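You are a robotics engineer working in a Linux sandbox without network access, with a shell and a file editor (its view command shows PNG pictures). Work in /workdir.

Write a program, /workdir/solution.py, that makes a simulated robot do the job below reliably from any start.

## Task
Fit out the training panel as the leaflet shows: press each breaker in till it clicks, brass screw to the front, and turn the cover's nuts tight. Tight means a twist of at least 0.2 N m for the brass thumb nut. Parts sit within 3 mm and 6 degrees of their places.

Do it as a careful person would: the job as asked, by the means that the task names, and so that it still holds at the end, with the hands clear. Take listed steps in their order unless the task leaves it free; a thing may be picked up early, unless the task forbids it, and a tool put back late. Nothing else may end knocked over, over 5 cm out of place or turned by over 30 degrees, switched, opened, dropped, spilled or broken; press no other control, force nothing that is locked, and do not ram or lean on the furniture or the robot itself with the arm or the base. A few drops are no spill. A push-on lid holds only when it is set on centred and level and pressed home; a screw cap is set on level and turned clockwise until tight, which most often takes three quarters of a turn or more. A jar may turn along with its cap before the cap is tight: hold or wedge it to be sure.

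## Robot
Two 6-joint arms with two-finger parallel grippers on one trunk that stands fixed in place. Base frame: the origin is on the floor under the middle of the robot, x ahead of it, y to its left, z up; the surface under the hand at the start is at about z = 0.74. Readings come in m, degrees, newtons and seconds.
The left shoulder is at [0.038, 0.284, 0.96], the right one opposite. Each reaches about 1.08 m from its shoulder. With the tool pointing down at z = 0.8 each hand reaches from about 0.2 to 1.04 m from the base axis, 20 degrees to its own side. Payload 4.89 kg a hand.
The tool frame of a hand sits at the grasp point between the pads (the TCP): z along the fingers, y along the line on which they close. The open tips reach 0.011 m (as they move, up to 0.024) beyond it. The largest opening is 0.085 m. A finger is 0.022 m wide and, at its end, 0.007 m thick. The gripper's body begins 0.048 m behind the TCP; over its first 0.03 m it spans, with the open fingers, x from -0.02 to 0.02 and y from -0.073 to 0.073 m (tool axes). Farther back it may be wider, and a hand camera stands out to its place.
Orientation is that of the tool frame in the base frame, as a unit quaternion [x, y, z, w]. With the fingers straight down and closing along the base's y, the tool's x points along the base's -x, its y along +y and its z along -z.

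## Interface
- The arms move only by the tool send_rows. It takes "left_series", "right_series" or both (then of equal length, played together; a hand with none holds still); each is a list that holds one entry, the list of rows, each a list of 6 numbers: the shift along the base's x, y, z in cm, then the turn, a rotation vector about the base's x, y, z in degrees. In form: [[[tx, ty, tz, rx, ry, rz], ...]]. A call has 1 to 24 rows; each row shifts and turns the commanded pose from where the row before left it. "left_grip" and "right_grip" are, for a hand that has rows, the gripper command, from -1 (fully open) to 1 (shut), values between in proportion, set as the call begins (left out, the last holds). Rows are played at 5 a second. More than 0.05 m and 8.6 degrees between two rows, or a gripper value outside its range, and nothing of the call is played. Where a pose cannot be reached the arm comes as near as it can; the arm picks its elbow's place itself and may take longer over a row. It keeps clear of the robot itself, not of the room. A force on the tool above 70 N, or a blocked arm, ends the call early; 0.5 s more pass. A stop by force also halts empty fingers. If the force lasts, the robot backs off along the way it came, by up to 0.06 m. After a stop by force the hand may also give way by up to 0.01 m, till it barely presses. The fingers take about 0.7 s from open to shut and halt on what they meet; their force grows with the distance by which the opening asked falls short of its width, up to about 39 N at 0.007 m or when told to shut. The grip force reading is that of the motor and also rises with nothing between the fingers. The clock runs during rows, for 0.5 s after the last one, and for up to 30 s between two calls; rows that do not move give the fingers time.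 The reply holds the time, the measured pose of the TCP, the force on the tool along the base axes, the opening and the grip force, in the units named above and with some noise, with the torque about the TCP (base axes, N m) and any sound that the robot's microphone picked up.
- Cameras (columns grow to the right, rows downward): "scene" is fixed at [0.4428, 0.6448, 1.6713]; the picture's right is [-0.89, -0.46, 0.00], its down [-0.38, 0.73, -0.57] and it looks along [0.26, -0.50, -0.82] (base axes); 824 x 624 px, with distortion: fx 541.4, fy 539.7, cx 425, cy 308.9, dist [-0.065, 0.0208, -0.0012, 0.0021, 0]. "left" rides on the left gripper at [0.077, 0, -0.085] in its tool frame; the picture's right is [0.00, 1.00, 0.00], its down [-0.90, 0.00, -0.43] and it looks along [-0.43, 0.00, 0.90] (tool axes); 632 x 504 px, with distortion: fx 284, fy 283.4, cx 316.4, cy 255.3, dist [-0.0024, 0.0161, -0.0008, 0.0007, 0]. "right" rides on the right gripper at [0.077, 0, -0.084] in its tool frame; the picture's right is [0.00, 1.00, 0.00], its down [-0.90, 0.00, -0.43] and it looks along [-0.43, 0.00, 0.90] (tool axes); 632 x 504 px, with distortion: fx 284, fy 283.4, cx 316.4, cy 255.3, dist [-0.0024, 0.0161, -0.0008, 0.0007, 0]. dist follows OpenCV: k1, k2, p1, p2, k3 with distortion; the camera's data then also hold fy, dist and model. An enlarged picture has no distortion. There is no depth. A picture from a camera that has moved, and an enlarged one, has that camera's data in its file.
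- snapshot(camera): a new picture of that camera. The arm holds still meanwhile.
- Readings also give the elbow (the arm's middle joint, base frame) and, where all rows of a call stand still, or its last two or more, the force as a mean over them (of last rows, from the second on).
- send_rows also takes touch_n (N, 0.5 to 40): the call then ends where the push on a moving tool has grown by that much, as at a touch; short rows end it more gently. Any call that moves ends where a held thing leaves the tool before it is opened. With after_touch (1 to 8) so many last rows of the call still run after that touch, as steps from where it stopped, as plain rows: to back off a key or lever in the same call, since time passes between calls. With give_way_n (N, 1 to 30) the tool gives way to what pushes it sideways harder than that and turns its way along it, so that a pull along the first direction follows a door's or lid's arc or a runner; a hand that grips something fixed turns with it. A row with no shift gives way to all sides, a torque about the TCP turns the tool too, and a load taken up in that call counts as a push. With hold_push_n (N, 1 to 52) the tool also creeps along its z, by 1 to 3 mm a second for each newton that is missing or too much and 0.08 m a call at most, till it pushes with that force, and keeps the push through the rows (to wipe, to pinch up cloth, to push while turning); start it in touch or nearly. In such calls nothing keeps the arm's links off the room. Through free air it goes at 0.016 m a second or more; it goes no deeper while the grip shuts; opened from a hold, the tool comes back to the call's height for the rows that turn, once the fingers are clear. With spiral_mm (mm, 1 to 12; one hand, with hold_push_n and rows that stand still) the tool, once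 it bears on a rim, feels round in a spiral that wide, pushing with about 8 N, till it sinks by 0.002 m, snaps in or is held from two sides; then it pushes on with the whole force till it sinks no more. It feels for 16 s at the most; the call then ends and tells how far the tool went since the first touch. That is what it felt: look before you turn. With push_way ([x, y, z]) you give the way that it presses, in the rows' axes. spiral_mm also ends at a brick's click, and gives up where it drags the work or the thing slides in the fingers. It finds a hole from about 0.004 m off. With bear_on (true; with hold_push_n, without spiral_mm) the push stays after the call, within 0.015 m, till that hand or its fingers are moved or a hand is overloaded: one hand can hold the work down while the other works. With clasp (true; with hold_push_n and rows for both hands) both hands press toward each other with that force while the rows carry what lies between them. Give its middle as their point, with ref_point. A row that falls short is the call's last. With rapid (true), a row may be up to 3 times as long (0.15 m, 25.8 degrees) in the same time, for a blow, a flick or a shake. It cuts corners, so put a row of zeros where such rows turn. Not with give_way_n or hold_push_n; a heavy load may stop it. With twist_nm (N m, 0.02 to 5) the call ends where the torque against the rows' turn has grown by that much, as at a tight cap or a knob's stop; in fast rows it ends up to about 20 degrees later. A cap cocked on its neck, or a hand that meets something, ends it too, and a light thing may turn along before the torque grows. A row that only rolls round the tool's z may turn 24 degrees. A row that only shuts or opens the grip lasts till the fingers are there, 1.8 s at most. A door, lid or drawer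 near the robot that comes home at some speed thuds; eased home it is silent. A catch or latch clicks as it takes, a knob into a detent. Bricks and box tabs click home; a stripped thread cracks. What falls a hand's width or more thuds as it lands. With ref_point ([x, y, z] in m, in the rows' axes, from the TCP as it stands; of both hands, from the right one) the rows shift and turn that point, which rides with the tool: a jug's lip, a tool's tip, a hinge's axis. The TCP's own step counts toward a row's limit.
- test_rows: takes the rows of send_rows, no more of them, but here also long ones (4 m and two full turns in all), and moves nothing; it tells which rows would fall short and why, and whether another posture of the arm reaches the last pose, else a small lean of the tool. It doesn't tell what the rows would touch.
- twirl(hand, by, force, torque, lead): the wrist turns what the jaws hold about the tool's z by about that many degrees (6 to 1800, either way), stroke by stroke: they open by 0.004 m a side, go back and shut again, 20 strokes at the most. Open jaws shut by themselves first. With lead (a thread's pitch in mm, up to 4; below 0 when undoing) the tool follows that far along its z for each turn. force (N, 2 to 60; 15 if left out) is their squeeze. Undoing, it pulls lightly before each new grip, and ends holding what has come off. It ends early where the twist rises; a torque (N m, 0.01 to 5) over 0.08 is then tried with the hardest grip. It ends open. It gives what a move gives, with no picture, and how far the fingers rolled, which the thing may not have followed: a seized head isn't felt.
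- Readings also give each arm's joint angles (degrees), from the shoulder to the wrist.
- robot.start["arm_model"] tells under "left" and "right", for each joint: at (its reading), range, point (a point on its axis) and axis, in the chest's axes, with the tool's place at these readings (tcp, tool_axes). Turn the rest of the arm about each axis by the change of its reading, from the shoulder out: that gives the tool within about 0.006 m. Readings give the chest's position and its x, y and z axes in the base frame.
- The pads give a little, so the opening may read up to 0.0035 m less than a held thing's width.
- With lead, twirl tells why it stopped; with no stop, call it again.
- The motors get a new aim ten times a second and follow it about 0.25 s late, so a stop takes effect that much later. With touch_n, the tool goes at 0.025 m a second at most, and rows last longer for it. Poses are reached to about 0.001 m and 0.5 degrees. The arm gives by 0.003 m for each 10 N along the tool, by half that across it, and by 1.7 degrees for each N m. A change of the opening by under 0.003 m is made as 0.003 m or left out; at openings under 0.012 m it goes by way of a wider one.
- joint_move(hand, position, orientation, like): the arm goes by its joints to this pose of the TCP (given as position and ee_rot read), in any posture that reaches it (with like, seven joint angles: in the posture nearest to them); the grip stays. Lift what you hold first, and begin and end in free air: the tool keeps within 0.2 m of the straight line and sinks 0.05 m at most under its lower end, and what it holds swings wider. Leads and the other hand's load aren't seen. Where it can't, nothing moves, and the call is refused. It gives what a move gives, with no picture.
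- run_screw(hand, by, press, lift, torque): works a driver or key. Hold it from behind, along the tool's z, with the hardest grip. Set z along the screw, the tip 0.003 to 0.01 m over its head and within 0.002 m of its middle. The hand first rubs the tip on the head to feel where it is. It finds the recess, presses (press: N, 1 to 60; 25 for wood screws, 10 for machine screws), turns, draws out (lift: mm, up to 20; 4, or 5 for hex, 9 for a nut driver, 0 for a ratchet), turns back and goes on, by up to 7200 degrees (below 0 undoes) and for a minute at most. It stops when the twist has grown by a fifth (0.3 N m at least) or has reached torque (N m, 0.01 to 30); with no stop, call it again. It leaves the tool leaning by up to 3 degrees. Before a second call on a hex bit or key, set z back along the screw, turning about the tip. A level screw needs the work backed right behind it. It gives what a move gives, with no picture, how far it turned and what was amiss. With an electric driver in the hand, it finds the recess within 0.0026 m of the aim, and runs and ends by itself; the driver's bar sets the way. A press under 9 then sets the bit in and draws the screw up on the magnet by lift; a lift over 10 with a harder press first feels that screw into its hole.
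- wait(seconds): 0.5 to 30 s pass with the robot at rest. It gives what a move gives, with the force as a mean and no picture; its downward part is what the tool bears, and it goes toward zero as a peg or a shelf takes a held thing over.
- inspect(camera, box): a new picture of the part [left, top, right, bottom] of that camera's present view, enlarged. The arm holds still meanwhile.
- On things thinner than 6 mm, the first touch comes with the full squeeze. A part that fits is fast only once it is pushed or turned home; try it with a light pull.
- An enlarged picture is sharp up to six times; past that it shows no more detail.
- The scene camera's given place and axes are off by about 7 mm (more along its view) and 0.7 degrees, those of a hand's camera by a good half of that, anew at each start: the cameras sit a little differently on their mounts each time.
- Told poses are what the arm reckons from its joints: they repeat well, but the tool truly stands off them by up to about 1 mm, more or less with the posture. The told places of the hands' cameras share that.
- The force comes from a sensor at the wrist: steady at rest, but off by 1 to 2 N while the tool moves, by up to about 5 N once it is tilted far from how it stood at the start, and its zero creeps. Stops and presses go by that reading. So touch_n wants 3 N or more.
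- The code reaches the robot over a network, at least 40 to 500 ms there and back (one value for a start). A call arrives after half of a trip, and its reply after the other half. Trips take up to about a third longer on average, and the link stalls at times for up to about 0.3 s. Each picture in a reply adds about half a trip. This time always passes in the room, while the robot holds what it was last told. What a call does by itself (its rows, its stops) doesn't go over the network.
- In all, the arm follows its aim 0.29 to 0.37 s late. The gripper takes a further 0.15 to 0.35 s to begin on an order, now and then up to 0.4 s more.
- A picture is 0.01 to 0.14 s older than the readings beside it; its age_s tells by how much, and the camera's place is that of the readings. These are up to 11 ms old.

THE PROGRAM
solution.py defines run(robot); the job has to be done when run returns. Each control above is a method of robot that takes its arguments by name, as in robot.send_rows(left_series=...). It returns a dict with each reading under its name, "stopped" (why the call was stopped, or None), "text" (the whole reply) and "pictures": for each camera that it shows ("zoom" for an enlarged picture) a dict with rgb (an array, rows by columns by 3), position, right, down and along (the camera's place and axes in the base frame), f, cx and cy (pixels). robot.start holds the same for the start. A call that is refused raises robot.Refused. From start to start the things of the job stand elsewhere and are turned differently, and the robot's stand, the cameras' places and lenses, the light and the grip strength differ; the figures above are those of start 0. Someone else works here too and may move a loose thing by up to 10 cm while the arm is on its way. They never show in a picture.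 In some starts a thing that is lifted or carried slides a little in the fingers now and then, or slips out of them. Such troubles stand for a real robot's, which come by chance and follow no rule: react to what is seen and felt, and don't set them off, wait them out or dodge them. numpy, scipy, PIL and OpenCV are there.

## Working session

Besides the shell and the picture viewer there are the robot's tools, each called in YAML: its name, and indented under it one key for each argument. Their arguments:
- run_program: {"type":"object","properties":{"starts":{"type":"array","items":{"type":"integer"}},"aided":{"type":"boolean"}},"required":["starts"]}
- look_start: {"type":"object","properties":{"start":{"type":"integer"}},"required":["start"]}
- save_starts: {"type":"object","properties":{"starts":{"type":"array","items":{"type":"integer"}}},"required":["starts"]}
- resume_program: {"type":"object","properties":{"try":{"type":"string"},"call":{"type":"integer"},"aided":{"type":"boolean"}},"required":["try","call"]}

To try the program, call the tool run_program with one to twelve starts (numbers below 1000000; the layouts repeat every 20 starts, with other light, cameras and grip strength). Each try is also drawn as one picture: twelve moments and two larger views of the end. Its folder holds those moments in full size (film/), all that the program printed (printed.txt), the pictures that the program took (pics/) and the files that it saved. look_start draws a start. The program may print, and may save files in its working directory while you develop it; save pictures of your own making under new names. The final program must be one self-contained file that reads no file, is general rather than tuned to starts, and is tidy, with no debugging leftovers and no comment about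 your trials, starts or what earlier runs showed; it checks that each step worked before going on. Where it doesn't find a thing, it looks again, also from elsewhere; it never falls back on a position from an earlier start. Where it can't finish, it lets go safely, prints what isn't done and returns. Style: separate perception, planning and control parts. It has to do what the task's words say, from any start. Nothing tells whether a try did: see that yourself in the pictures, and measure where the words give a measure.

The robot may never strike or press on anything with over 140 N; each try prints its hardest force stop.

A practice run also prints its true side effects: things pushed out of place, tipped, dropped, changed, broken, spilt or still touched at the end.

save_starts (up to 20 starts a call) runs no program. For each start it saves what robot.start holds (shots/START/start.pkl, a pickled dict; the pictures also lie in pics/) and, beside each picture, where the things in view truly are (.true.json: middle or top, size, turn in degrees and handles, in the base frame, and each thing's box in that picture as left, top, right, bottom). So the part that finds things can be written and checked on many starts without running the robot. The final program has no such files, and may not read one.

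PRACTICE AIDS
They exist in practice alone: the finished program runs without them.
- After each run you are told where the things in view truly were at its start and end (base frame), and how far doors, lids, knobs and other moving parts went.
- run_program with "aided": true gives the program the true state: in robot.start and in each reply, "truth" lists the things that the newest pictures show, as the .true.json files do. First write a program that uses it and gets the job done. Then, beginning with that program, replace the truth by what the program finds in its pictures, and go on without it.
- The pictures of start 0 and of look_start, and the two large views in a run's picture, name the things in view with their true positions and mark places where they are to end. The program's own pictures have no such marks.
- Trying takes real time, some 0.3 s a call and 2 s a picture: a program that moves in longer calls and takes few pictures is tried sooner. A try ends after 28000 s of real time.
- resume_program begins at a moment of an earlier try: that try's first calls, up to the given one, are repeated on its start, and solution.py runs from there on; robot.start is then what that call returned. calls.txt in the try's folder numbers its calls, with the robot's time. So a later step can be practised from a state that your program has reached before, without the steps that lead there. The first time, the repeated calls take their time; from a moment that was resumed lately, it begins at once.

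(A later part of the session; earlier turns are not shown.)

run_program:
  starts: [108,109,110,111,112,113,114,115]

```text
start 108: the program ran to its end; ended at 1103 s after 317 calls; force stops 0; side effects: none; picture: runs/029_start108/film.png
truly, at the start (base frame, m): training panel middle [0.7, 0.062, 0.776], turned -95.0 degrees; neutral bar middle [0.65, 0.332, 0.762], turned 0.0 degrees; ground bar middle [0.522, 0.257, 0.753], turned 96.0 degrees; panel cover middle [0.725, 0.444, 0.774], turned 0.0 degrees; main breaker middle [0.753, -0.168, 0.783], turned -90.0 degrees; twenty amp breaker middle [0.633, -0.204, 0.783], turned -90.0 degrees; fifteen amp breaker middle [0.753, -0.302, 0.783], turned -90.0 degrees; ground fault breaker middle [0.753, -0.358, 0.783], turned -90.0 degrees; fifteen amp breaker middle [0.753, -0.246, 0.783], turned -90.0 degrees; twenty amp breaker middle [0.633, -0.308, 0.783], turned -90.0 degrees; twenty amp breaker middle [0.633, -0.152, 0.783], turned -90.0 degrees; ground fault breaker middle [0.633, -0.256, 0.783], turned -90.0 degrees; fifteen amp breaker middle [0.633, -0.36, 0.783], turned -90.0 degrees; brass thumb nut middle [0.748, 0.308, 0.759], turned -99.0 degrees; brass thumb nut middle [0.83, 0.31, 0.759], turned -90.0 degrees; breaker board middle [0.695, -0.256, 0.744], turned -90.0 degrees
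truly, at the end (base frame, m): training panel middle [0.7, 0.062, 0.776], turned -95.0 degrees; neutral bar middle [0.768, 0.139, 0.761], turned -95.0 degrees; ground bar middle [0.632, -0.014, 0.761], turned 85.0 degrees; panel cover middle [0.7, 0.063, 0.812], turned -94.0 degrees; main breaker middle [0.71, 0.188, 0.784], turned -94.0 degrees; twenty amp breaker middle [0.696, 0.007, 0.784], turned -95.0 degrees; fifteen amp breaker middle [0.698, 0.034, 0.784], turned -95.0 degrees; ground fault breaker middle [0.691, -0.049, 0.784], turned -94.0 degrees; fifteen amp breaker middle [0.704, 0.118, 0.784], turned -95.0 degrees; twenty amp breaker middle [0.693, -0.021, 0.784], turned -95.0 degrees; twenty amp breaker middle [0.707, 0.146, 0.784], turned -95.0 degrees; ground fault breaker middle [0.702, 0.09, 0.784], turned -94.0 degrees; fifteen amp breaker middle [0.689, -0.077, 0.784], turned -95.0 degrees; brass thumb nut middle [0.638, 0.067, 0.809], turned -116.0 degrees; brass thumb nut middle [0.762, 0.057, 0.809], turned -119.0 degrees
The panel is fitted out.

start 109: the program ran to its end; ended at 1125 s after 369 calls; force stops 0; side effects: none; picture: runs/029_start109/film.png
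truly, at the start (base frame, m): training panel middle [0.668, 0.083, 0.776], turned -93.0 degrees; neutral bar middle [0.65, 0.332, 0.762], turned 0.0 degrees; ground bar middle [0.65, 0.288, 0.762], turned 0.0 degrees; panel cover middle [0.725, 0.444, 0.774], turned 0.0 degrees; main breaker middle [0.756, -0.189, 0.783], turned -92.0 degrees; twenty amp breaker middle [0.635, -0.221, 0.783], turned -92.0 degrees; fifteen amp breaker middle [0.752, -0.323, 0.783], turned -92.0 degrees; ground fault breaker middle [0.75, -0.379, 0.783], turned -92.0 degrees; fifteen amp breaker middle [0.754, -0.267, 0.783], turned -92.0 degrees; twenty amp breaker middle [0.632, -0.325, 0.783], turned -92.0 degrees; twenty amp breaker middle [0.62, -0.149, 0.761], turned 95.0 degrees; ground fault breaker middle [0.633, -0.273, 0.783], turned -92.0 degrees; fifteen amp breaker middle [0.63, -0.377, 0.783], turned -92.0 degrees; brass thumb nut middle [0.76, 0.31, 0.759], turned -90.0 degrees; brass thumb nut middle [0.83, 0.31, 0.759], turned -90.0 degrees; breaker board middle [0.695, -0.275, 0.744], turned -92.0 degrees
truly, at the end (base frame, m): training panel middle [0.668, 0.083, 0.776], turned -93.0 degrees; neutral bar middle [0.734, 0.162, 0.761], turned -93.0 degrees; ground bar middle [0.602, 0.004, 0.761], turned -93.0 degrees; panel cover middle [0.668, 0.083, 0.812], turned -93.0 degrees; main breaker middle [0.673, 0.209, 0.784], turned -93.0 degrees; twenty amp breaker middle [0.671, 0.167, 0.784], turned -92.0 degrees; fifteen amp breaker middle [0.666, 0.055, 0.784], turned -93.0 degrees; ground fault breaker middle [0.663, -0.029, 0.784], turned -92.0 degrees; fifteen amp breaker middle [0.67, 0.139, 0.784], turned -92.0 degrees; twenty amp breaker middle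 [0.665, 0.027, 0.784], turned -92.0 degrees; twenty amp breaker middle [0.664, -0.001, 0.784], turned -92.0 degrees; ground fault breaker middle [0.669, 0.111, 0.784], turned -92.0 degrees; fifteen amp breaker middle [0.661, -0.057, 0.784], turned -92.0 degrees; brass thumb nut middle [0.729, 0.08, 0.809], turned -128.0 degrees; brass thumb nut middle [0.606, 0.085, 0.809], turned -100.0 degrees
Looking again: the main breaker slipped from the grip.
The panel is fitted out.

start 110: the program ran to its end; ended at 1251 s after 371 calls; force stops 0; side effects: none; picture: runs/029_start110/film.png
truly, at the start (base frame, m): training panel middle [0.601, 0.066, 0.776], turned 153.0 degrees; neutral bar middle [0.519, 0.346, 0.762], turned -3.0 degrees; ground bar middle [0.583, 0.291, 0.762], turned -2.0 degrees; panel cover middle [0.663, 0.445, 0.774], turned -2.0 degrees; main breaker middle [0.703, -0.168, 0.783], turned -90.0 degrees; twenty amp breaker middle [0.583, -0.204, 0.783], turned -90.0 degrees; fifteen amp breaker middle [0.692, -0.295, 0.761], turned 84.0 degrees; ground fault breaker middle [0.703, -0.358, 0.783], turned -90.0 degrees; fifteen amp breaker middle [0.703, -0.246, 0.783], turned -90.0 degrees; twenty amp breaker middle [0.583, -0.308, 0.783], turned -90.0 degrees; twenty amp breaker middle [0.585, -0.135, 0.761], turned 87.0 degrees; ground fault breaker middle [0.583, -0.256, 0.783], turned -90.0 degrees; fifteen amp breaker middle [0.583, -0.36, 0.783], turned -90.0 degrees; brass thumb nut middle [0.694, 0.31, 0.759], turned -92.0 degrees; brass thumb nut middle [0.769, 0.322, 0.759], turned 5.0 degrees; breaker board middle [0.645, -0.256, 0.744], turned -90.0 degrees
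truly, at the end (base frame, m): training panel middle [0.601, 0.066, 0.776], turned 153.0 degrees; neutral bar middle [0.646, -0.027, 0.761], turned -27.0 degrees; ground bar middle [0.557, 0.158, 0.761], turned -27.0 degrees; panel cover middle [0.601, 0.066, 0.812], turned -27.0 degrees; main breaker middle [0.713, 0.008, 0.784], turned 153.0 degrees; twenty amp breaker middle [0.676, 0.028, 0.784], turned 153.0 degrees; fifteen amp breaker middle [0.476, 0.13, 0.784], turned 153.0 degrees; ground fault breaker middle [0.501, 0.117, 0.784], turned 153.0 degrees; fifteen amp breaker middle [0.651, 0.04, 0.784], turned 153.0 degrees; twenty amp breaker middle [0.551, 0.091, 0.784], turned 153.0 degrees; twenty amp breaker middle [0.526, 0.104, 0.784], turned 153.0 degrees; ground fault breaker middle [0.626, 0.053, 0.784], turned 153.0 degrees; fifteen amp breaker middle [0.576, 0.079, 0.784], turned 153.0 degrees; brass thumb nut middle [0.573, 0.011, 0.809], turned -154.0 degrees; brass thumb nut middle [0.629, 0.121, 0.809], turned -35.0 degrees; cover board middle [0.662, 0.397, 0.749], turned -92.0 degrees
The panel is fitted out.

start 111: the program ran to its end; ended at 1172 s after 336 calls; force stops 0; side effects: none; picture: runs/029_start111/film.png
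truly, at the start (base frame, m): training panel middle [0.768, 0.028, 0.776], turned -88.0 degrees; neutral bar middle [0.7, 0.282, 0.762], turned 0.0 degrees; ground bar middle [0.7, 0.238, 0.762], turned 0.0 degrees; panel cover middle [0.775, 0.394, 0.774], turned 0.0 degrees; main breaker middle [0.8, -0.254, 0.783], turned -91.0 degrees; twenty amp breaker middle [0.679, -0.288, 0.783], turned -91.0 degrees; fifteen amp breaker middle [0.798, -0.388, 0.783], turned -91.0 degrees; ground fault breaker middle [0.797, -0.444, 0.783], turned -91.0 degrees; fifteen amp breaker middle [0.799, -0.332, 0.783], turned -91.0 degrees; twenty amp breaker middle [0.678, -0.392, 0.783], turned -91.0 degrees; twenty amp breaker middle [0.68, -0.236, 0.783], turned -91.0 degrees; ground fault breaker middle [0.678, -0.34, 0.783], turned -91.0 degrees; fifteen amp breaker middle [0.677, -0.444, 0.783], turned -91.0 degrees; brass thumb nut middle [0.797, 0.244, 0.759], turned 85.0 degrees; brass thumb nut middle [0.874, 0.24, 0.759], turned 179.0 degrees; cover board middle [0.775, 0.346, 0.749], turned -90.0 degrees
truly, at the end (base frame, m): training panel middle [0.768, 0.028, 0.776], turned -88.0 degrees; neutral bar middle [0.828, 0.112, 0.761], turned -88.0 degrees; ground bar middle [0.709, -0.056, 0.761], turned -88.0 degrees; panel cover middle [0.768, 0.028, 0.812], turned -88.0 degrees; main breaker middle [0.764, 0.154, 0.784], turned -88.0 degrees; twenty amp breaker middle [0.77, -0.028, 0.784], turned -88.0 degrees; fifteen amp breaker middle [0.769, 0.0, 0.784], turned -88.0 degrees; ground fault breaker middle [0.772, -0.084, 0.784], turned -88.0 degrees; fifteen amp breaker middle [0.766, 0.084, 0.784], turned -88.0 degrees; twenty amp breaker middle [0.771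, -0.056, 0.784], turned -88.0 degrees; twenty amp breaker middle [0.766, 0.112, 0.784], turned -89.0 degrees; ground fault breaker middle [0.767, 0.056, 0.784], turned -88.0 degrees; fifteen amp breaker middle [0.772, -0.112, 0.784], turned -88.0 degrees; brass thumb nut middle [0.706, 0.026, 0.809], turned -9.0 degrees; brass thumb nut middle [0.83, 0.03, 0.809], turned 155.0 degrees
The panel is fitted out.

start 112: the program ran to its end; ended at 1135 s after 345 calls; force stops 0; side effects: none; picture: runs/029_start112/film.png
truly, at the start (base frame, m): training panel middle [0.613, 0.06, 0.776], turned 84.0 degrees; neutral bar middle [0.584, 0.331, 0.762], turned -179.0 degrees; ground bar middle [0.596, 0.282, 0.762], turned 6.0 degrees; panel cover middle [0.655, 0.444, 0.774], turned 6.0 degrees; main breaker middle [0.703, -0.168, 0.783], turned -90.0 degrees; twenty amp breaker middle [0.583, -0.204, 0.783], turned -90.0 degrees; fifteen amp breaker middle [0.703, -0.302, 0.783], turned -90.0 degrees; ground fault breaker middle [0.703, -0.358, 0.783], turned -90.0 degrees; fifteen amp breaker middle [0.703, -0.246, 0.783], turned -90.0 degrees; twenty amp breaker middle [0.583, -0.308, 0.783], turned -90.0 degrees; twenty amp breaker middle [0.583, -0.152, 0.783], turned -90.0 degrees; ground fault breaker middle [0.594, -0.251, 0.783], turned 81.0 degrees; fifteen amp breaker middle [0.583, -0.36, 0.783], turned -90.0 degrees; brass thumb nut middle [0.703, 0.314, 0.759], turned -84.0 degrees; brass thumb nut middle [0.773, 0.321, 0.759], turned -84.0 degrees; breaker board middle [0.645, -0.256, 0.744], turned -90.0 degrees
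truly, at the end (base frame, m): training panel middle [0.613, 0.06, 0.776], turned 84.0 degrees; neutral bar middle [0.542, -0.014, 0.761], turned 84.0 degrees; ground bar middle [0.684, 0.134, 0.761], turned -96.0 degrees; panel cover middle [0.614, 0.06, 0.812], turned -96.0 degrees; main breaker middle [0.599, -0.065, 0.784], turned 84.0 degrees; twenty amp breaker middle [0.619, 0.116, 0.784], turned 84.0 degrees; fifteen amp breaker middle [0.616, 0.088, 0.784], turned 83.0 degrees; ground fault breaker middle [0.625, 0.172, 0.784], turned 83.0 degrees; fifteen amp breaker middle [0.629, 0.199, 0.784], turned 84.0 degrees; twenty amp breaker middle [0.604, -0.023, 0.784], turned 84.0 degrees; twenty amp breaker middle [0.622, 0.144, 0.784], turned 83.0 degrees; ground fault breaker middle [0.61, 0.032, 0.784], turned 84.0 degrees; fifteen amp breaker middle [0.607, 0.005, 0.784], turned 84.0 degrees; brass thumb nut middle [0.675, 0.053, 0.809], turned -105.0 degrees; brass thumb nut middle [0.551, 0.067, 0.809], turned -113.0 degrees; cover board middle [0.66, 0.396, 0.749], turned -84.0 degrees
The panel is fitted out.

start 113: the program ran to its end; ended at 1195 s after 361 calls; force stops 0; side effects: none; picture: runs/029_start113/film.png
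truly, at the start (base frame, m): training panel middle [0.617, -0.035, 0.776], turned -94.0 degrees; neutral bar middle [0.378, 0.141, 0.753], turned 67.0 degrees; ground bar middle [0.517, 0.201, 0.762], turned 74.0 degrees; panel cover middle [0.625, 0.344, 0.774], turned 0.0 degrees; main breaker middle [0.653, -0.268, 0.783], turned -90.0 degrees; twenty amp breaker middle [0.533, -0.304, 0.783], turned -90.0 degrees; fifteen amp breaker middle [0.653, -0.402, 0.783], turned -90.0 degrees; ground fault breaker middle [0.653, -0.458, 0.783], turned -90.0 degrees; fifteen amp breaker middle [0.653, -0.346, 0.783], turned -90.0 degrees; twenty amp breaker middle [0.533, -0.408, 0.783], turned -90.0 degrees; twenty amp breaker middle [0.533, -0.252, 0.783], turned -90.0 degrees; ground fault breaker middle [0.533, -0.356, 0.783], turned -90.0 degrees; fifteen amp breaker middle [0.511, -0.48, 0.761], turned -116.0 degrees; brass thumb nut middle [0.64, 0.219, 0.759], turned 159.0 degrees; brass thumb nut middle [0.73, 0.21, 0.759], turned -90.0 degrees; breaker board middle [0.595, -0.356, 0.744], turned -90.0 degrees
truly, at the end (base frame, m): training panel middle [0.617, -0.035, 0.776], turned -94.0 degrees; neutral bar middle [0.685, 0.043, 0.761], turned 86.0 degrees; ground bar middle [0.55, -0.112, 0.761], turned 86.0 degrees; panel cover middle [0.618, -0.035, 0.812], turned -94.0 degrees; main breaker middle [0.626, 0.091, 0.784], turned -94.0 degrees; twenty amp breaker middle [0.613, -0.091, 0.784], turned -94.0 degrees; fifteen amp breaker middle [0.615, -0.063, 0.784], turned -94.0 degrees; ground fault breaker middle [0.609, -0.146, 0.784], turned -94.0 degrees; fifteen amp breaker middle [0.621, 0.021, 0.784], turned -94.0 degrees; twenty amp breaker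 middle [0.611, -0.118, 0.784], turned -94.0 degrees; twenty amp breaker middle [0.623, 0.049, 0.784], turned -94.0 degrees; ground fault breaker middle [0.619, -0.007, 0.784], turned -94.0 degrees; fifteen amp breaker middle [0.607, -0.174, 0.784], turned -94.0 degrees; brass thumb nut middle [0.679, -0.039, 0.809], turned 121.0 degrees; brass thumb nut middle [0.555, -0.03, 0.809], turned -104.0 degrees; folded blue t-shirt middle [0.404, 0.756, 0.769], turned -89.0 degrees
The panel is fitted out.

start 114: the program ran to its end; ended at 1178 s after 359 calls; force stops 0; side effects: none; picture: runs/029_start114/film.png
truly, at the start (base frame, m): training panel middle [0.748, 0.068, 0.776], turned -88.0 degrees; neutral bar middle [0.752, 0.335, 0.762], turned -179.0 degrees; ground bar middle [0.748, 0.281, 0.762], turned 4.0 degrees; panel cover middle [0.812, 0.442, 0.774], turned 4.0 degrees; main breaker middle [0.866, -0.183, 0.783], turned -92.0 degrees; twenty amp breaker middle [0.744, -0.213, 0.783], turned -92.0 degrees; fifteen amp breaker middle [0.86, -0.317, 0.783], turned -92.0 degrees; ground fault breaker middle [0.873, -0.378, 0.761], turned 20.0 degrees; fifteen amp breaker middle [0.862, -0.261, 0.783], turned -92.0 degrees; twenty amp breaker middle [0.74, -0.317, 0.783], turned -92.0 degrees; twenty amp breaker middle [0.746, -0.161, 0.783], turned -92.0 degrees; ground fault breaker middle [0.742, -0.265, 0.783], turned -92.0 degrees; fifteen amp breaker middle [0.737, -0.369, 0.783], turned -92.0 degrees; brass thumb nut middle [0.856, 0.311, 0.759], turned -86.0 degrees; brass thumb nut middle [0.936, 0.307, 0.759], turned 42.0 degrees; breaker board middle [0.804, -0.268, 0.744], turned -92.0 degrees
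truly, at the end (base frame, m): training panel middle [0.748, 0.068, 0.776], turned -88.0 degrees; neutral bar middle [0.808, 0.151, 0.761], turned 92.0 degrees; ground bar middle [0.689, -0.016, 0.761], turned -88.0 degrees; panel cover middle [0.748, 0.067, 0.812], turned -88.0 degrees; main breaker middle [0.745, 0.194, 0.784], turned -88.0 degrees; twenty amp breaker middle [0.75, 0.012, 0.784], turned -88.0 degrees; fifteen amp breaker middle [0.749, 0.04, 0.784], turned -88.0 degrees; ground fault breaker middle [0.752, -0.044, 0.784], turned -88.0 degrees; fifteen amp breaker middle [0.747, 0.124, 0.784], turned -88.0 degrees; twenty amp breaker middle [0.751, -0.016, 0.784], turned -88.0 degrees; twenty amp breaker middle [0.746, 0.152, 0.784], turned -88.0 degrees; ground fault breaker middle [0.747, 0.096, 0.784], turned -88.0 degrees; fifteen amp breaker middle [0.752, -0.072, 0.784], turned -88.0 degrees; brass thumb nut middle [0.81, 0.069, 0.809], turned -113.0 degrees; brass thumb nut middle [0.686, 0.066, 0.809], turned 14.0 degrees
The panel is fitted out.

start 115: the program ran to its end; ended at 1436 s after 456 calls; force stops 0; side effects: none; picture: runs/029_start115/film.png
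truly, at the start (base frame, m): training panel middle [0.606, 0.019, 0.776], turned 127.0 degrees; neutral bar middle [0.6, 0.282, 0.762], turned 0.0 degrees; ground bar middle [0.511, 0.252, 0.76], turned -178.0 degrees; panel cover middle [0.675, 0.394, 0.774], turned 0.0 degrees; main breaker middle [0.694, -0.247, 0.783], turned -84.0 degrees; twenty amp breaker middle [0.578, -0.295, 0.783], turned -84.0 degrees; fifteen amp breaker middle [0.707, -0.381, 0.783], turned -84.0 degrees; ground fault breaker middle [0.712, -0.436, 0.783], turned -84.0 degrees; fifteen amp breaker middle [0.701, -0.325, 0.783], turned -84.0 degrees; twenty amp breaker middle [0.561, -0.402, 0.761], turned -108.0 degrees; twenty amp breaker middle [0.573, -0.243, 0.783], turned -84.0 degrees; ground fault breaker middle [0.583, -0.346, 0.783], turned -84.0 degrees; fifteen amp breaker middle [0.593, -0.45, 0.783], turned -84.0 degrees; brass thumb nut middle [0.71, 0.26, 0.759], turned -90.0 degrees; brass thumb nut middle [0.762, 0.266, 0.759], turned 159.0 degrees; breaker board middle [0.644, -0.34, 0.744], turned -84.0 degrees
truly, at the end (base frame, m): training panel middle [0.606, 0.019, 0.776], turned 127.0 degrees; neutral bar middle [0.607, -0.084, 0.761], turned -53.0 degrees; ground bar middle [0.606, 0.122, 0.761], turned 127.0 degrees; panel cover middle [0.607, 0.019, 0.812], turned -53.0 degrees; main breaker middle [0.682, -0.081, 0.784], turned 128.0 degrees; twenty amp breaker middle [0.572, 0.064, 0.784], turned 127.0 degrees; fifteen amp breaker middle [0.589, 0.041, 0.784], turned 127.0 degrees; ground fault breaker middle [0.623, -0.003, 0.784], turned 127.0 degrees; fifteen amp breaker middle [0.521, 0.131, 0.784], turned 127.0 degrees; twenty amp breaker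 middle [0.555, 0.086, 0.784], turned 127.0 degrees; twenty amp breaker middle [0.657, -0.048, 0.784], turned 127.0 degrees; ground fault breaker middle [0.538, 0.108, 0.784], turned 127.0 degrees; fifteen amp breaker middle [0.64, -0.026, 0.784], turned 127.0 degrees; brass thumb nut middle [0.655, 0.057, 0.809], turned -168.0 degrees; brass thumb nut middle [0.557, -0.018, 0.809], turned 75.0 degrees; folded blue t-shirt middle [0.454, 0.806, 0.769], turned -89.0 degrees
Looking again: the red breaker slipped from the grip.
Looking again: the red breaker slipped from the grip.
Looking again: the red breaker slipped from the grip.
The panel is fitted out.
```

```bash
cd /workdir; wc -l src/*; sed -n 1,420p src/f_control.py
```

```text
   101 src/a_geometry.py
   165 src/b_shape.py
   182 src/c_models.py
   643 src/d_perception.py
   348 src/e_planning.py
   569 src/f_control.py
  2008 total
# =============================================================================
# Control
# =============================================================================

WIDE_BOX = (316, 150, 188)      # column, row and half width of the part of a picture that is enlarged
PICK_BOX = (316, 200, 170)
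WORK_BOX = (316, 255, 215)
LOW_HOVER = 0.023               # m over its seat, where a part is lined up
TIGHT = 0.3                     # N m
GUESSED = 0.2                   # least merit of a sighting that deserves a close look,
SEEN = 0.35                     # of one that is believed where it was expected,
CLEARLY_SEEN = 0.5              # of one that is believed anywhere,
PLAIN = 0.67                    # and of one that leaves no doubt in a single picture


class Mishap(Exception):
    """A step did not go as planned; looking again and trying again may help."""


class Arm:
    """One arm with its gripper and camera."""

    def __init__(self, robot, readings, side):
        self.robot, self.readings, self.side = robot, readings, side
        self.camera = Camera()
        self.load = None
        self.width = None
        self.let_go = None
        self.sounds = []

    def read(self, name):
        return np.array(self.readings[f"{self.side}_{name}"])

    @property
    def pose(self):
        return frame(Rotation.from_quat(self.read("ee_rot")).as_matrix(), self.read("position"))

    @property
    def opening(self):
        return float(self.read("opening")) / MM

    @property
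    def held(self):
        """The load, placed in the base frame."""
        return Thing(self.load.part, self.pose @ self.load.pose)

    def call(self, control, **arguments):
        """Calls one of the robot's moving controls and gives its reply."""
        try:
            reply = getattr(self.robot, control)(**arguments)
        except self.robot.Refused as refusal:
            raise Mishap(f"the robot refused a move: {refusal}") from refusal
        self.readings.update(reply)
        self.sounds.append(str(reply.get("heard", "")))
        if self.load and self.opening < max(self.width - 5, 3):
            name, self.width = self.load.part.name, self.opening
            if self.opening < 3 or "left the tool" in (reply["stopped"] or ""):
                self.unload()
            raise Mishap(f"the {name} slipped from the grip")
        return reply

    def unload(self):
        """Notes where the load is as it leaves the fingers."""
        if self.load:
            self.load, self.let_go = None, self.held

    def send(self, rows, opening=None, **options):
        options[f"{self.side}_series"] = [np.array(rows, float).tolist()]
        if opening is not None:
            options[f"{self.side}_grip"] = float(1 - 2 * opening / OPEN)
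        return self.call("send_rows", **options)["stopped"]

    def follow(self, poses, opening=None, **options):
        """Moves through tool poses; gives the reason if it was stopped on the way."""
        poses = [self.pose, *poses]
        rows = [np.r_[(b - a)[:3, 3] * 100, np.degrees(turn_vector(b[:3, :3] @ a[:3, :3].T))]
                for a, b in zip(poses, poses[1:])]
        for first in range(0, len(rows), 24):
            stopped = self.send(rows[first:first + 24], opening, **options)
            if stopped:
                return stopped
        return None

    def glide(self, goal, step, **options):
        """Moves on a straight line in steps of this length."""
        start = self.pose
        distance, angle = gap(start, goal)
        change = np.r_[(goal - start)[:3, 3], turn_vector(goal[:3, :3] @ start[:3, :3].T)]
        count = int(max(distance / step, angle / 4)) + 1
        shares = np.r_[np.arange(1, count + 1) / count, 1]
        return self.follow(nudge(np.outer(shares, change), start[:3, 3]) @ start, **options)

    def feel_way(self, goal):
        """Moves through a gap, stopping at a touch; tells whether it got there."""
        return any(not self.glide(goal, 5 * MM, touch_n=7) for _ in range(2)) or gap(self.pose, goal)[0] < 2.5 * MM

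    def reach(self, goal):
        if not self.feel_way(goal):
            raise Mishap(f"the {self.side} hand met something on its way")

    def settle(self, goal):
        """Takes up what a move has left over, unless it is within the joints' play."""
        distance, angle = gap(self.pose, goal)
        if distance > 0.7 * MM or angle > 0.4:
            self.glide(goal, 5 * MM)

    def set_opening(self, opening):
        self.send([np.zeros(6)], opening)

    def release(self, opening):
        self.unload()
        self.set_opening(opening)

    def look(self, part=WIDE_BOX):
        column, row, half = part
        corners = [column - half, row - 0.797 * half, column + half, row + 0.797 * half]
        picture = self.robot.inspect(camera=self.side, box=[max(0, round(c)) for c in corners])["pictures"]["zoom"]
        return View(picture, self.camera, self.pose, hand_things(self.pose, self.opening))


class Worker:
    """The steps of the job, each checked by sight, touch or sound."""

    def __init__(self, robot):
        readings = dict(robot.start)
        chest = frame_from_axes(readings["chest axes"], readings["chest position"])
        self.arms = {side: Arm(robot, readings, side) for side in ("left", "right")}
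        self.scene = Scene()
        self.planner = Planner(self.scene, {side: Kinematics(readings["arm_model"][side], chest)
                                            for side in self.arms})

    # ---- getting about ----

    def travel(self, arm, goal, opening=None):
        """Moves through free air, the other arm out of the way."""
        for other in self.arms.values():
            if other is not arm:
                self.park(other)
        self._drive(arm, goal, opening)

    def _drive(self, arm, goal, opening):
        for _ in range(4):
            route = self.planner.route(arm.side, arm.pose, goal, max(arm.opening, opening or 0), arm.load)
            if route is None:
                arm.feel_way(self.planner.drawn_in(arm.side, arm.pose))
            elif arm.follow(route or [goal], opening):
                arm.send([np.zeros(6)] * 3)
            elif gap(arm.pose, goal)[0] < 3 * MM and gap(arm.pose, goal)[1] < 1.5:
                return
        raise Mishap(f"the {arm.side} arm did not get where it should")

    def park(self, arm):
        place = (0.42, 0.52 if arm.side == "left" else -0.52, self.scene.height + 0.32)
        if np.linalg.norm(arm.pose[:3, 3] - place) > 0.02:
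            self._drive(arm, frame(pointing_down(0), place), None)

    def look_from(self, arm, tool):
        """A picture from this pose, or None if the arm cannot stand there."""
        if not self.planner.is_free(arm.side, tool, OPEN):
            return None
        self.travel(arm, tool, OPEN)
        return arm.look()

    # ---- getting to know the scene ----

    def survey(self, shift=np.zeros(3)):
        """Pictures of the whole table from above."""
        views = []
        for side, (outer, inner) in (("right", (-0.36, -0.09)), ("left", (0.38, 0.11))):
            arm = self.arms[side]
            places = [(0.53, outer), (0.78, outer), (0.78, inner), (0.53, inner)]
            tools = [frame(pointing_down(0), np.r_[place, self.scene.height + 0.35] + shift) for place in places]
            taken = list(filter(None, (self.look_from(arm, tool) for tool in tools)))
            if arm.camera.table_colour is None:
                arm.camera.balance(taken)
            views += taken
        return views

    def look_closely(self, point, count):
        """So many pictures of a place from nearby, from different sides."""
        arm = self.arms["left" if point[1] > 0 else "right"]
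        stands = ((0, 5), (80, 22), (0, 32), (-80, 22), (40, 35), (-40, 35), (130, 15), (-130, 15), (0, 50))
        views = (self.look_from(arm, aimed_at(point, 0.28, yaw, lean)) for yaw, lean in stands)
        return list(itertools.islice(filter(None, views), count))

    def find_fixtures(self, views):
        """Finds the table, the panel and the leaflet."""
        scene = self.scene
        scene.table = scene.table or Table(views, scene.height)
        panel = scene.panel
        if not panel or worth_of(panel, best_views(views, panel.middle), scene.things(panel)) < CLEARLY_SEEN:
            found, worth = find_panel(fitted_panel(scene.filled), views, Region(scene.height, scene.table.carries))
            if worth > CLEARLY_SEEN:
                scene.panel = found
            elif not panel:
                raise Mishap("the panel is not to be seen")
        if scene.leaflet is None:
            ahead = aimed_at(np.array([0.95, scene.panel.middle[1], scene.height + 0.13]), 0.56, 0, 48)
            views = list(filter(None, [self.look_from(self.arms["left"], ahead)])) + views
            beside = Region(scene.height + 4 * MM, lambda points: ~scene.panel.encloses(points, 5 * MM))
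            found = detect(LEAFLET, 1, views, beside, [scene.panel])
            if not found or found[0][1] < SEEN:
                raise Mishap("the leaflet is not to be seen")
            scene.leaflet = found[0][0]

    def calibrate_cameras(self):
        """Looks at the panel from several sides with each hand."""
        panel, views = self.scene.panel, []
        stands = ((0.32, 0, 30), (0.3, 70, 25), (0.24, 120, 0), (0.33, 0, 0), (0.24, -120, 0), (0.3, -70, 25))
        for side in ("left", "right"):
            arm, base = self.arms[side], self.planner.kinematics[side].points[0]
            toward = unit((panel.middle - base) * (1, 1, 0))
            heading = np.degrees(np.arctan2(toward[1], toward[0]))
            for distance, yaw, lean in stands:
                tools = (aimed_at(panel.pose[:3, 3] + 0.015 * EZ - short * toward, distance, heading + yaw, lean)
                         for short in (0, 0.05, 0.1, 0.15))
                views += itertools.islice(filter(None, (self.look_from(arm, tool) for tool in tools)), 1)
        panel.pose = calibrate(panel, views)
        if panel.pose is None:
            self.scene.panel = None
            raise Mishap("the pictures of the panel do not agree")

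    def read_leaflet(self):
        leaflet = self.scene.leaflet
        for side, distance, lean in (("left", 0.4, 35), ("right", 0.4, 35), ("left", 0.46, 50), ("right", 0.36, 45)):
            view = self.look_from(self.arms[side], aimed_at(leaflet.middle, distance, yaw_of(leaflet.pose) + 90, lean))
            found = view and locate(leaflet.shape, leaflet.pose, [view], spread(10, 2))
            if found and found.merit > SEEN:
                leaflet.pose = found.pose
                order = read_order(view, leaflet)
                if order:
                    return order
        self.scene.leaflet = None
        raise Mishap("the leaflet cannot be read")

    def seek(self, part, near):
        """Looks round a place from several sides for a part in any pose; notes and gives it if it is there."""
        scene = self.scene
        place = np.r_[near[:2], scene.height]
        views = self.look_closely(place + 0.03 * EZ, 4)
        thing, worth = find_anyhow(part, place, views, scene.taken()) if len(views) > 1 else (None, 0)
        if worth < CLEARLY_SEEN:
            return None
        thing.checks = 1
        scene.loose.append(thing)
        return thing

    def find_again(self, thing):
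        """Seeks a thing that may have been moved, or that may lie otherwise than it seemed."""
        self.scene.loose.remove(thing)
        found = self.seek(thing.part, thing.middle)
        if not found:
            self.scene.doubted.append(thing)
            raise Mishap(f"the {thing.part.name} is not where it was")
        found.checks += thing.checks

    def find_loose(self, views, seats):
        """Finds the parts for these seats: strays first, then those on the table, then the rest by any clue."""
        scene = self.scene

        def missing(part):
            return max(0, sum(seat.part is part for seat in seats) - sum(thing.part is part for thing in scene.loose))

        scene.loose = list(filter(None, [self.seek(stray.part, stray.middle) for stray in scene.strays]))
        hints = []
        for part in filter(missing, PARTS):
            region = scene.open_table(0.015 if part is COVER else 0.006)
            found = detect(part, missing(part), views, region, scene.taken(), scene.doubted)
            scene.loose += [thing for thing, worth in found if worth > CLEARLY_SEEN]
            hints += [thing for thing, worth in found if GUESSED < worth <= CLEARLY_SEEN]
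        for part in PARTS:
            clues = [thing.middle for thing in hints + scene.strays if thing.part is part]
            for clue in clues + [carry(scene.panel.pose, 0.085 * end * EX) for end in SIDES]:
                if missing(part):
                    self.seek(part, clue)
        scene.strays = [thing for thing in scene.strays if missing(thing.part)]
        scene.doubted += [thing for thing in hints if missing(thing.part)]

    def measure(self, thing, view):
        """Measures a loose thing and its neighbours from nearby; tells whether it is plainly where it was."""
        scene = self.scene
        found = measure_loose(thing, [view], spread(2, 1.5) if thing.checks else spread(4, 3), scene.things(thing))
        if found.merit * min(1, found.share / 0.3) < PLAIN - 0.16 * thing.checks:
            return False
        thing.pose = kept_above(Thing(thing.part, found.pose), min(scene.height, thing.bottom), view.eye)
        for other in scene.loose:
            if other is not thing and not other.checks and np.linalg.norm(other.middle - thing.middle) < NEARBY:
                found = measure_loose(other, [view], spread(3, 2), scene.things(other))
                if found.merit > CLEARLY_SEEN + 0.1 and found.share > 0.5:
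                    other.pose = found.pose
        return True

    # ---- handling ----

    @staticmethod
    def close_on(arm, thing, grasp):
        """Brings the fingers round a thing and shuts them. Where they have little room, they feel to either side."""
        tool = thing.pose @ grasp.hold
        for aside in (0, 2.5, -2.5) if grasp.opening < grasp.grip.width + 8 else (0,):
            goal = shifted(tool, aside * MM * tool[:3, 1])
            arm.reach(backed_off(goal, 0.02))
            arm.settle(backed_off(goal, 0.02))
            if arm.feel_way(goal):
                arm.set_opening(0)
                if abs(arm.opening - grasp.grip.width + 0.5) < 3.5:
                    return
                break
        raise Mishap(f"the fingers did not close on the {thing.part.name}")

    def take(self, arm, move):
        """Takes hold of the thing; gives False if a close look calls for another plan."""
        thing, grasp = move.thing, move.grasp
        hover = backed_off(thing.pose @ grasp.hold, HOVER)
        self.travel(arm, hover, grasp.opening)
        if not self.measure(thing, arm.look(PICK_BOX)):
            self.find_again(thing)
            return False
        tool = thing.pose @ grasp.hold
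        distance, angle = gap(backed_off(tool, HOVER), hover)
        if distance > 0.025 or angle > 15 or not self.planner.rate_pick(arm.side, thing, grasp, slack=2):
            return False
        arm.glide(backed_off(tool, HOVER - 0.015), 0.01)
        try:
            self.close_on(arm, thing, grasp)
        except Mishap:
            self.planner.blocked.append(tool)
            arm.set_opening(grasp.opening)
            arm.glide(backed_off(tool, HOVER), 0.01)
            raise
        arm.load, arm.width = Thing(thing.part, inverse(grasp.hold)), arm.opening
        self.scene.loose.remove(thing)
        return True

    def check_load(self, arm, view):
        """Measures how the part sits in the fingers."""
        found = measure_held(arm.held, arm.pose, view, self.scene.things())
        if found.support < 0.6:
            raise Mishap(f"the {arm.load.part.name} is not seen in the fingers")
        arm.load.pose = inverse(arm.pose) @ found.pose

    def check_panel(self, view, doubt, others=()):
        """Measures the panel afresh, if the picture shows enough of it."""
        panel = self.scene.panel
        found = locate(panel.shape, panel.pose, [view], spread([doubt, doubt, 0.7], [0.03, 0.03, doubt / 4]), others)
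        if found.merit > SEEN:
            panel.pose = found.pose
        elif found.share > 0.25:
            raise Mishap("the panel is not where it was")

    def let_down(self, arm, opening):
        """Lowers the load onto whatever is beneath it, and lets go once that bears it."""
        if not arm.glide(raised(arm.pose, self.scene.height - arm.held.bottom - 0.012), 2 * MM, touch_n=5):
            raise Mishap(f"the {arm.load.part.name} finds nothing to stand on")
        arm.release(opening)
        self.scene.loose.append(arm.let_go)
        arm.glide(backed_off(arm.pose, HOVER), 0.01)

    def set_down(self, arm, target, opening):
        """Stands the load on the table and lets go."""
        self.travel(arm, raised(target @ inverse(arm.load.pose), CRUISE))
        with contextlib.suppress(Mishap):
            self.check_load(arm, arm.look(WORK_BOX))
        tool = target @ inverse(arm.load.pose)
        arm.glide(raised(tool, CRUISE - 0.015), 0.01)
        arm.reach(raised(tool, 0.012))
        self.let_down(arm, opening)

    def put_back(self, arm, move):
        """Frees the hand after a mishap: the load goes back to its place, or else onto a bare patch."""
        thing = move.thing
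        spots = self.planner.free_spots(thing, thing.middle)
        for target in (thing.pose, *(shifted(thing.pose, (spot - thing.middle) * (1, 1, 0)) for spot in spots)):
            with contextlib.suppress(Mishap):
                if arm.load and self.planner.kinematics[arm.side].solve(target @ move.grasp.hold) is not None:
                    self.set_down(arm, target, move.grasp.opening)
        if arm.load:
            self.let_down(arm, move.grasp.opening)

    def seated_tool(self, arm, move):
        """The tool's pose when the load sits in its seat."""
        return self.scene.pose_of(move.seat) @ move.target @ inverse(arm.load.pose)

    def line_up(self, arm, move, doubt):
        """Measures part and panel in one picture, and gives the tool's pose at the seat."""
        view = arm.look(WORK_BOX)
        self.check_load(arm, view)
        if is_reversed(arm.held, [view], self.scene.things()):
            raise Mishap(f"the {arm.load.part.name} is held back to front")
        self.check_panel(view, doubt, hand_things(arm.pose, arm.opening, arm.load)[1:])
        return self.seated_tool(arm, move)

    def lower_into_seat(self, arm, move):
        """Brings the load down into its seat, or for a nut onto the thread."""
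        high = CRUISE + swing(arm.load) - move.seat.place[2]
        engaged = (9.5 if move.seat.part is NUT else 3) * MM
        self.travel(arm, raised(self.seated_tool(arm, move), high))
        tool = self.line_up(arm, move, 2)
        arm.settle(raised(tool, high))
        arm.reach(raised(tool, LOW_HOVER))
        for attempt in range(4):
            tool = self.line_up(arm, move, 0.7)
            arm.settle(raised(tool, LOW_HOVER))
            for touch in (6, 10):
                arm.glide(raised(tool, -6 * MM), 2 * MM, touch_n=touch)
                if (arm.pose - tool)[2, 3] < engaged:
                    return
            if attempt:
                arm.send([np.zeros(6)] * 3, hold_push_n=8, spiral_mm=3)
                if (arm.pose - tool)[2, 3] < engaged:
                    return
            arm.glide(raised(tool, LOW_HOVER), 5 * MM)
        raise Mishap(f"the {move.seat.part.name} does not go into its place")

    def press_home(self, arm, move):
        """Presses a breaker till it clicks. One that is home already stays silent, and yields no further."""
        for force in (26, 40):
            arm.glide(raised(arm.pose, -(0.7 * force + 6) * MM), 1.6 * MM, touch_n=force)
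            if any("snap" in sound or "click" in sound for sound in arm.sounds):
                return
        if (arm.pose - self.seated_tool(arm, move))[2, 3] > 1.5 * MM:
```

```bash
cd /workdir; sed -n 420,569p src/f_control.py
```

```text
        if (arm.pose - self.seated_tool(arm, move))[2, 3] > 1.5 * MM:
            raise Mishap("the breaker does not click")

    def square_up(self, arm, move):
        """Takes a nut anew, on its thread, if it has slid in the fingers."""
        square = inverse(move.grasp.hold)
        square[1, 3] = arm.load.pose[1, 3]
        distance, angle = gap(square, arm.load.pose)
        if distance > 3 * MM or angle > 4:
            tool = frame((self.scene.pose_of(move.seat) @ move.target)[:3, :3], arm.held.pose[:3, 3]) @ inverse(square)
            arm.release(move.grasp.opening)
            arm.reach(tool)

    def screw_home(self, arm, move):
        """Turns the nut until it resists with the torque asked for."""
        self.square_up(arm, move)
        arm.unload()
        for _ in range(7):
            stopped = arm.call("twirl", hand=arm.side, by=1800, lead=1.0, torque=TIGHT)["stopped"] or ""
            if "torque asked" in stopped:
                return
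            if "nothing" in stopped:
                break
        raise Mishap("the nut does not come tight")

    def is_seated(self, move, view):
        """Whether a picture shows the part in its seat."""
        part, scene = move.seat.part, self.scene
        self.check_panel(view, 1, [Thing(part, scene.pose_of(move.seat) @ move.target)])
        wanted = Thing(part, scene.pose_of(move.seat) @ move.target)
        found = locate(part.shape, wanted.pose, [view], spread(1.5, 1), [scene.panel], margin=0.07)
        distance = np.linalg.norm(carry(found.pose, part.shape.middle) - wanted.middle)
        return (found.merit > SEEN and distance < 2.8 * MM and tilt_of(found.pose) < 5
                and not is_reversed(Thing(part, found.pose), [view], [scene.panel]))

    def check_seated(self, arm, move):
        """Looks at the part in its seat, from elsewhere too if need be, and counts the seat as filled."""
        if not self.is_seated(move, arm.look(WIDE_BOX if move.seat.part is COVER else PICK_BOX)):
            views = self.look_closely(carry(self.scene.pose_of(move.seat), move.seat.part.shape.middle), 2)
            if not views or not all(self.is_seated(move, view) for view in views):
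                raise Mishap(f"the {move.seat.part.name} does not sit in its place")
        self.scene.fill(move.seat)

    def fit_in(self, arm, move, at_seat):
        """Puts the load home on the panel, lets go and checks it."""
        arm.sounds.clear()
        try:
            if not at_seat:
                self.lower_into_seat(arm, move)
            if move.seat.part.how == "press":
                self.press_home(arm, move)
            elif move.seat.part.how == "screw":
                self.screw_home(arm, move)
            else:
                arm.glide(raised(arm.pose, -0.012), 1.6 * MM, touch_n=10)
            arm.unload()
        finally:
            if not arm.load:
                arm.set_opening(move.grasp.grip.width + 12)
            arm.glide(raised(arm.pose, HOVER), 0.01)
        self.check_seated(arm, move)

    def carry_out(self, move):
        arm, origin = self.arms[move.side], move.thing
        arm.let_go = None
        try:
            if not self.take(arm, move):
                return
            at_seat = move.seat and self.scene.is_at_seat(origin, move.seat)
            if not at_seat:
                arm.glide(raised(arm.pose, max(self.scene.height + CRUISE - origin.bottom, 0.03)), 0.015)
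            if move.seat:
                self.fit_in(arm, move, at_seat)
            else:
                self.set_down(arm, move.target, move.grasp.opening)
        except Mishap:
            self.planner.note_failure(move)
            if arm.load:
                self.put_back(arm, move)
            self.scene.lose(arm.let_go or origin)
            raise


class Job:
    """Works through the leaflet, looking again whenever a step goes wrong."""

    MOST_MISHAPS = 9        # in a row, with no part fitted between them
    SURVEY_SHIFTS = MM * np.array([(0, 0, 0), (-40, 50, 0), (40, -50, 20), (0, 0, 70)])

    def __init__(self, robot):
        self.worker = Worker(robot)
        self.scene = self.worker.scene
        self.steps = None

    def open_seats(self):
        """The empty seats of each step that is not finished."""
        steps = ([seat for seat in step if all(seat is not done for done in self.scene.filled)] for step in self.steps)
        return [step for step in steps if step]

    def look_around(self, shift):
        worker = self.worker
        views = worker.survey(shift)
        worker.find_fixtures(views)
        if self.steps is None:
            worker.calibrate_cameras()
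            self.scene.table = Table(views, self.scene.panel.pose[2, 3])
            self.steps = job_steps(worker.read_leaflet())
        worker.find_loose(views, sum(self.open_seats(), []))

    def next_move(self, seats):
        """Plans a move; where none is found, measures the parts from several sides and plans once more."""
        move = self.worker.planner.next_move(seats)
        if move is None:
            for thing in list(self.scene.loose):
                if not thing.checks and any(thing.part is seat.part for seat in seats):
                    self.worker.find_again(thing)
            self.worker.planner.blocked.clear()
            move = self.worker.planner.next_move(seats)
        return move

    def work(self):
        idle = 0
        while self.open_seats():
            seats, filled = self.open_seats()[0], len(self.scene.filled)
            move = self.next_move(seats)
            if move is None or idle > 12:
                raise Mishap(f"no way is seen to bring the {seats[0].part.name}")
            self.worker.carry_out(move)
            idle = 0 if len(self.scene.filled) > filled else idle + 1

    def run(self):
        mishaps = 0
        while mishaps < self.MOST_MISHAPS:
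            filled = len(self.scene.filled)
            try:
                self.look_around(self.SURVEY_SHIFTS[mishaps % len(self.SURVEY_SHIFTS)])
                self.work()
                break
            except Mishap as mishap:
                print(f"Looking again: {mishap}.")
            mishaps = 0 if len(self.scene.filled) > filled else mishaps + 1
        for arm in self.worker.arms.values():
            with contextlib.suppress(Mishap):
                self.worker.park(arm)
        missing = [seat.part.name for step in self.open_seats() for seat in step] if self.steps else ["everything"]
        print("Not done: " + ", ".join(missing) if missing else "The panel is fitted out.")


def run(robot):
    Job(robot).run()
```

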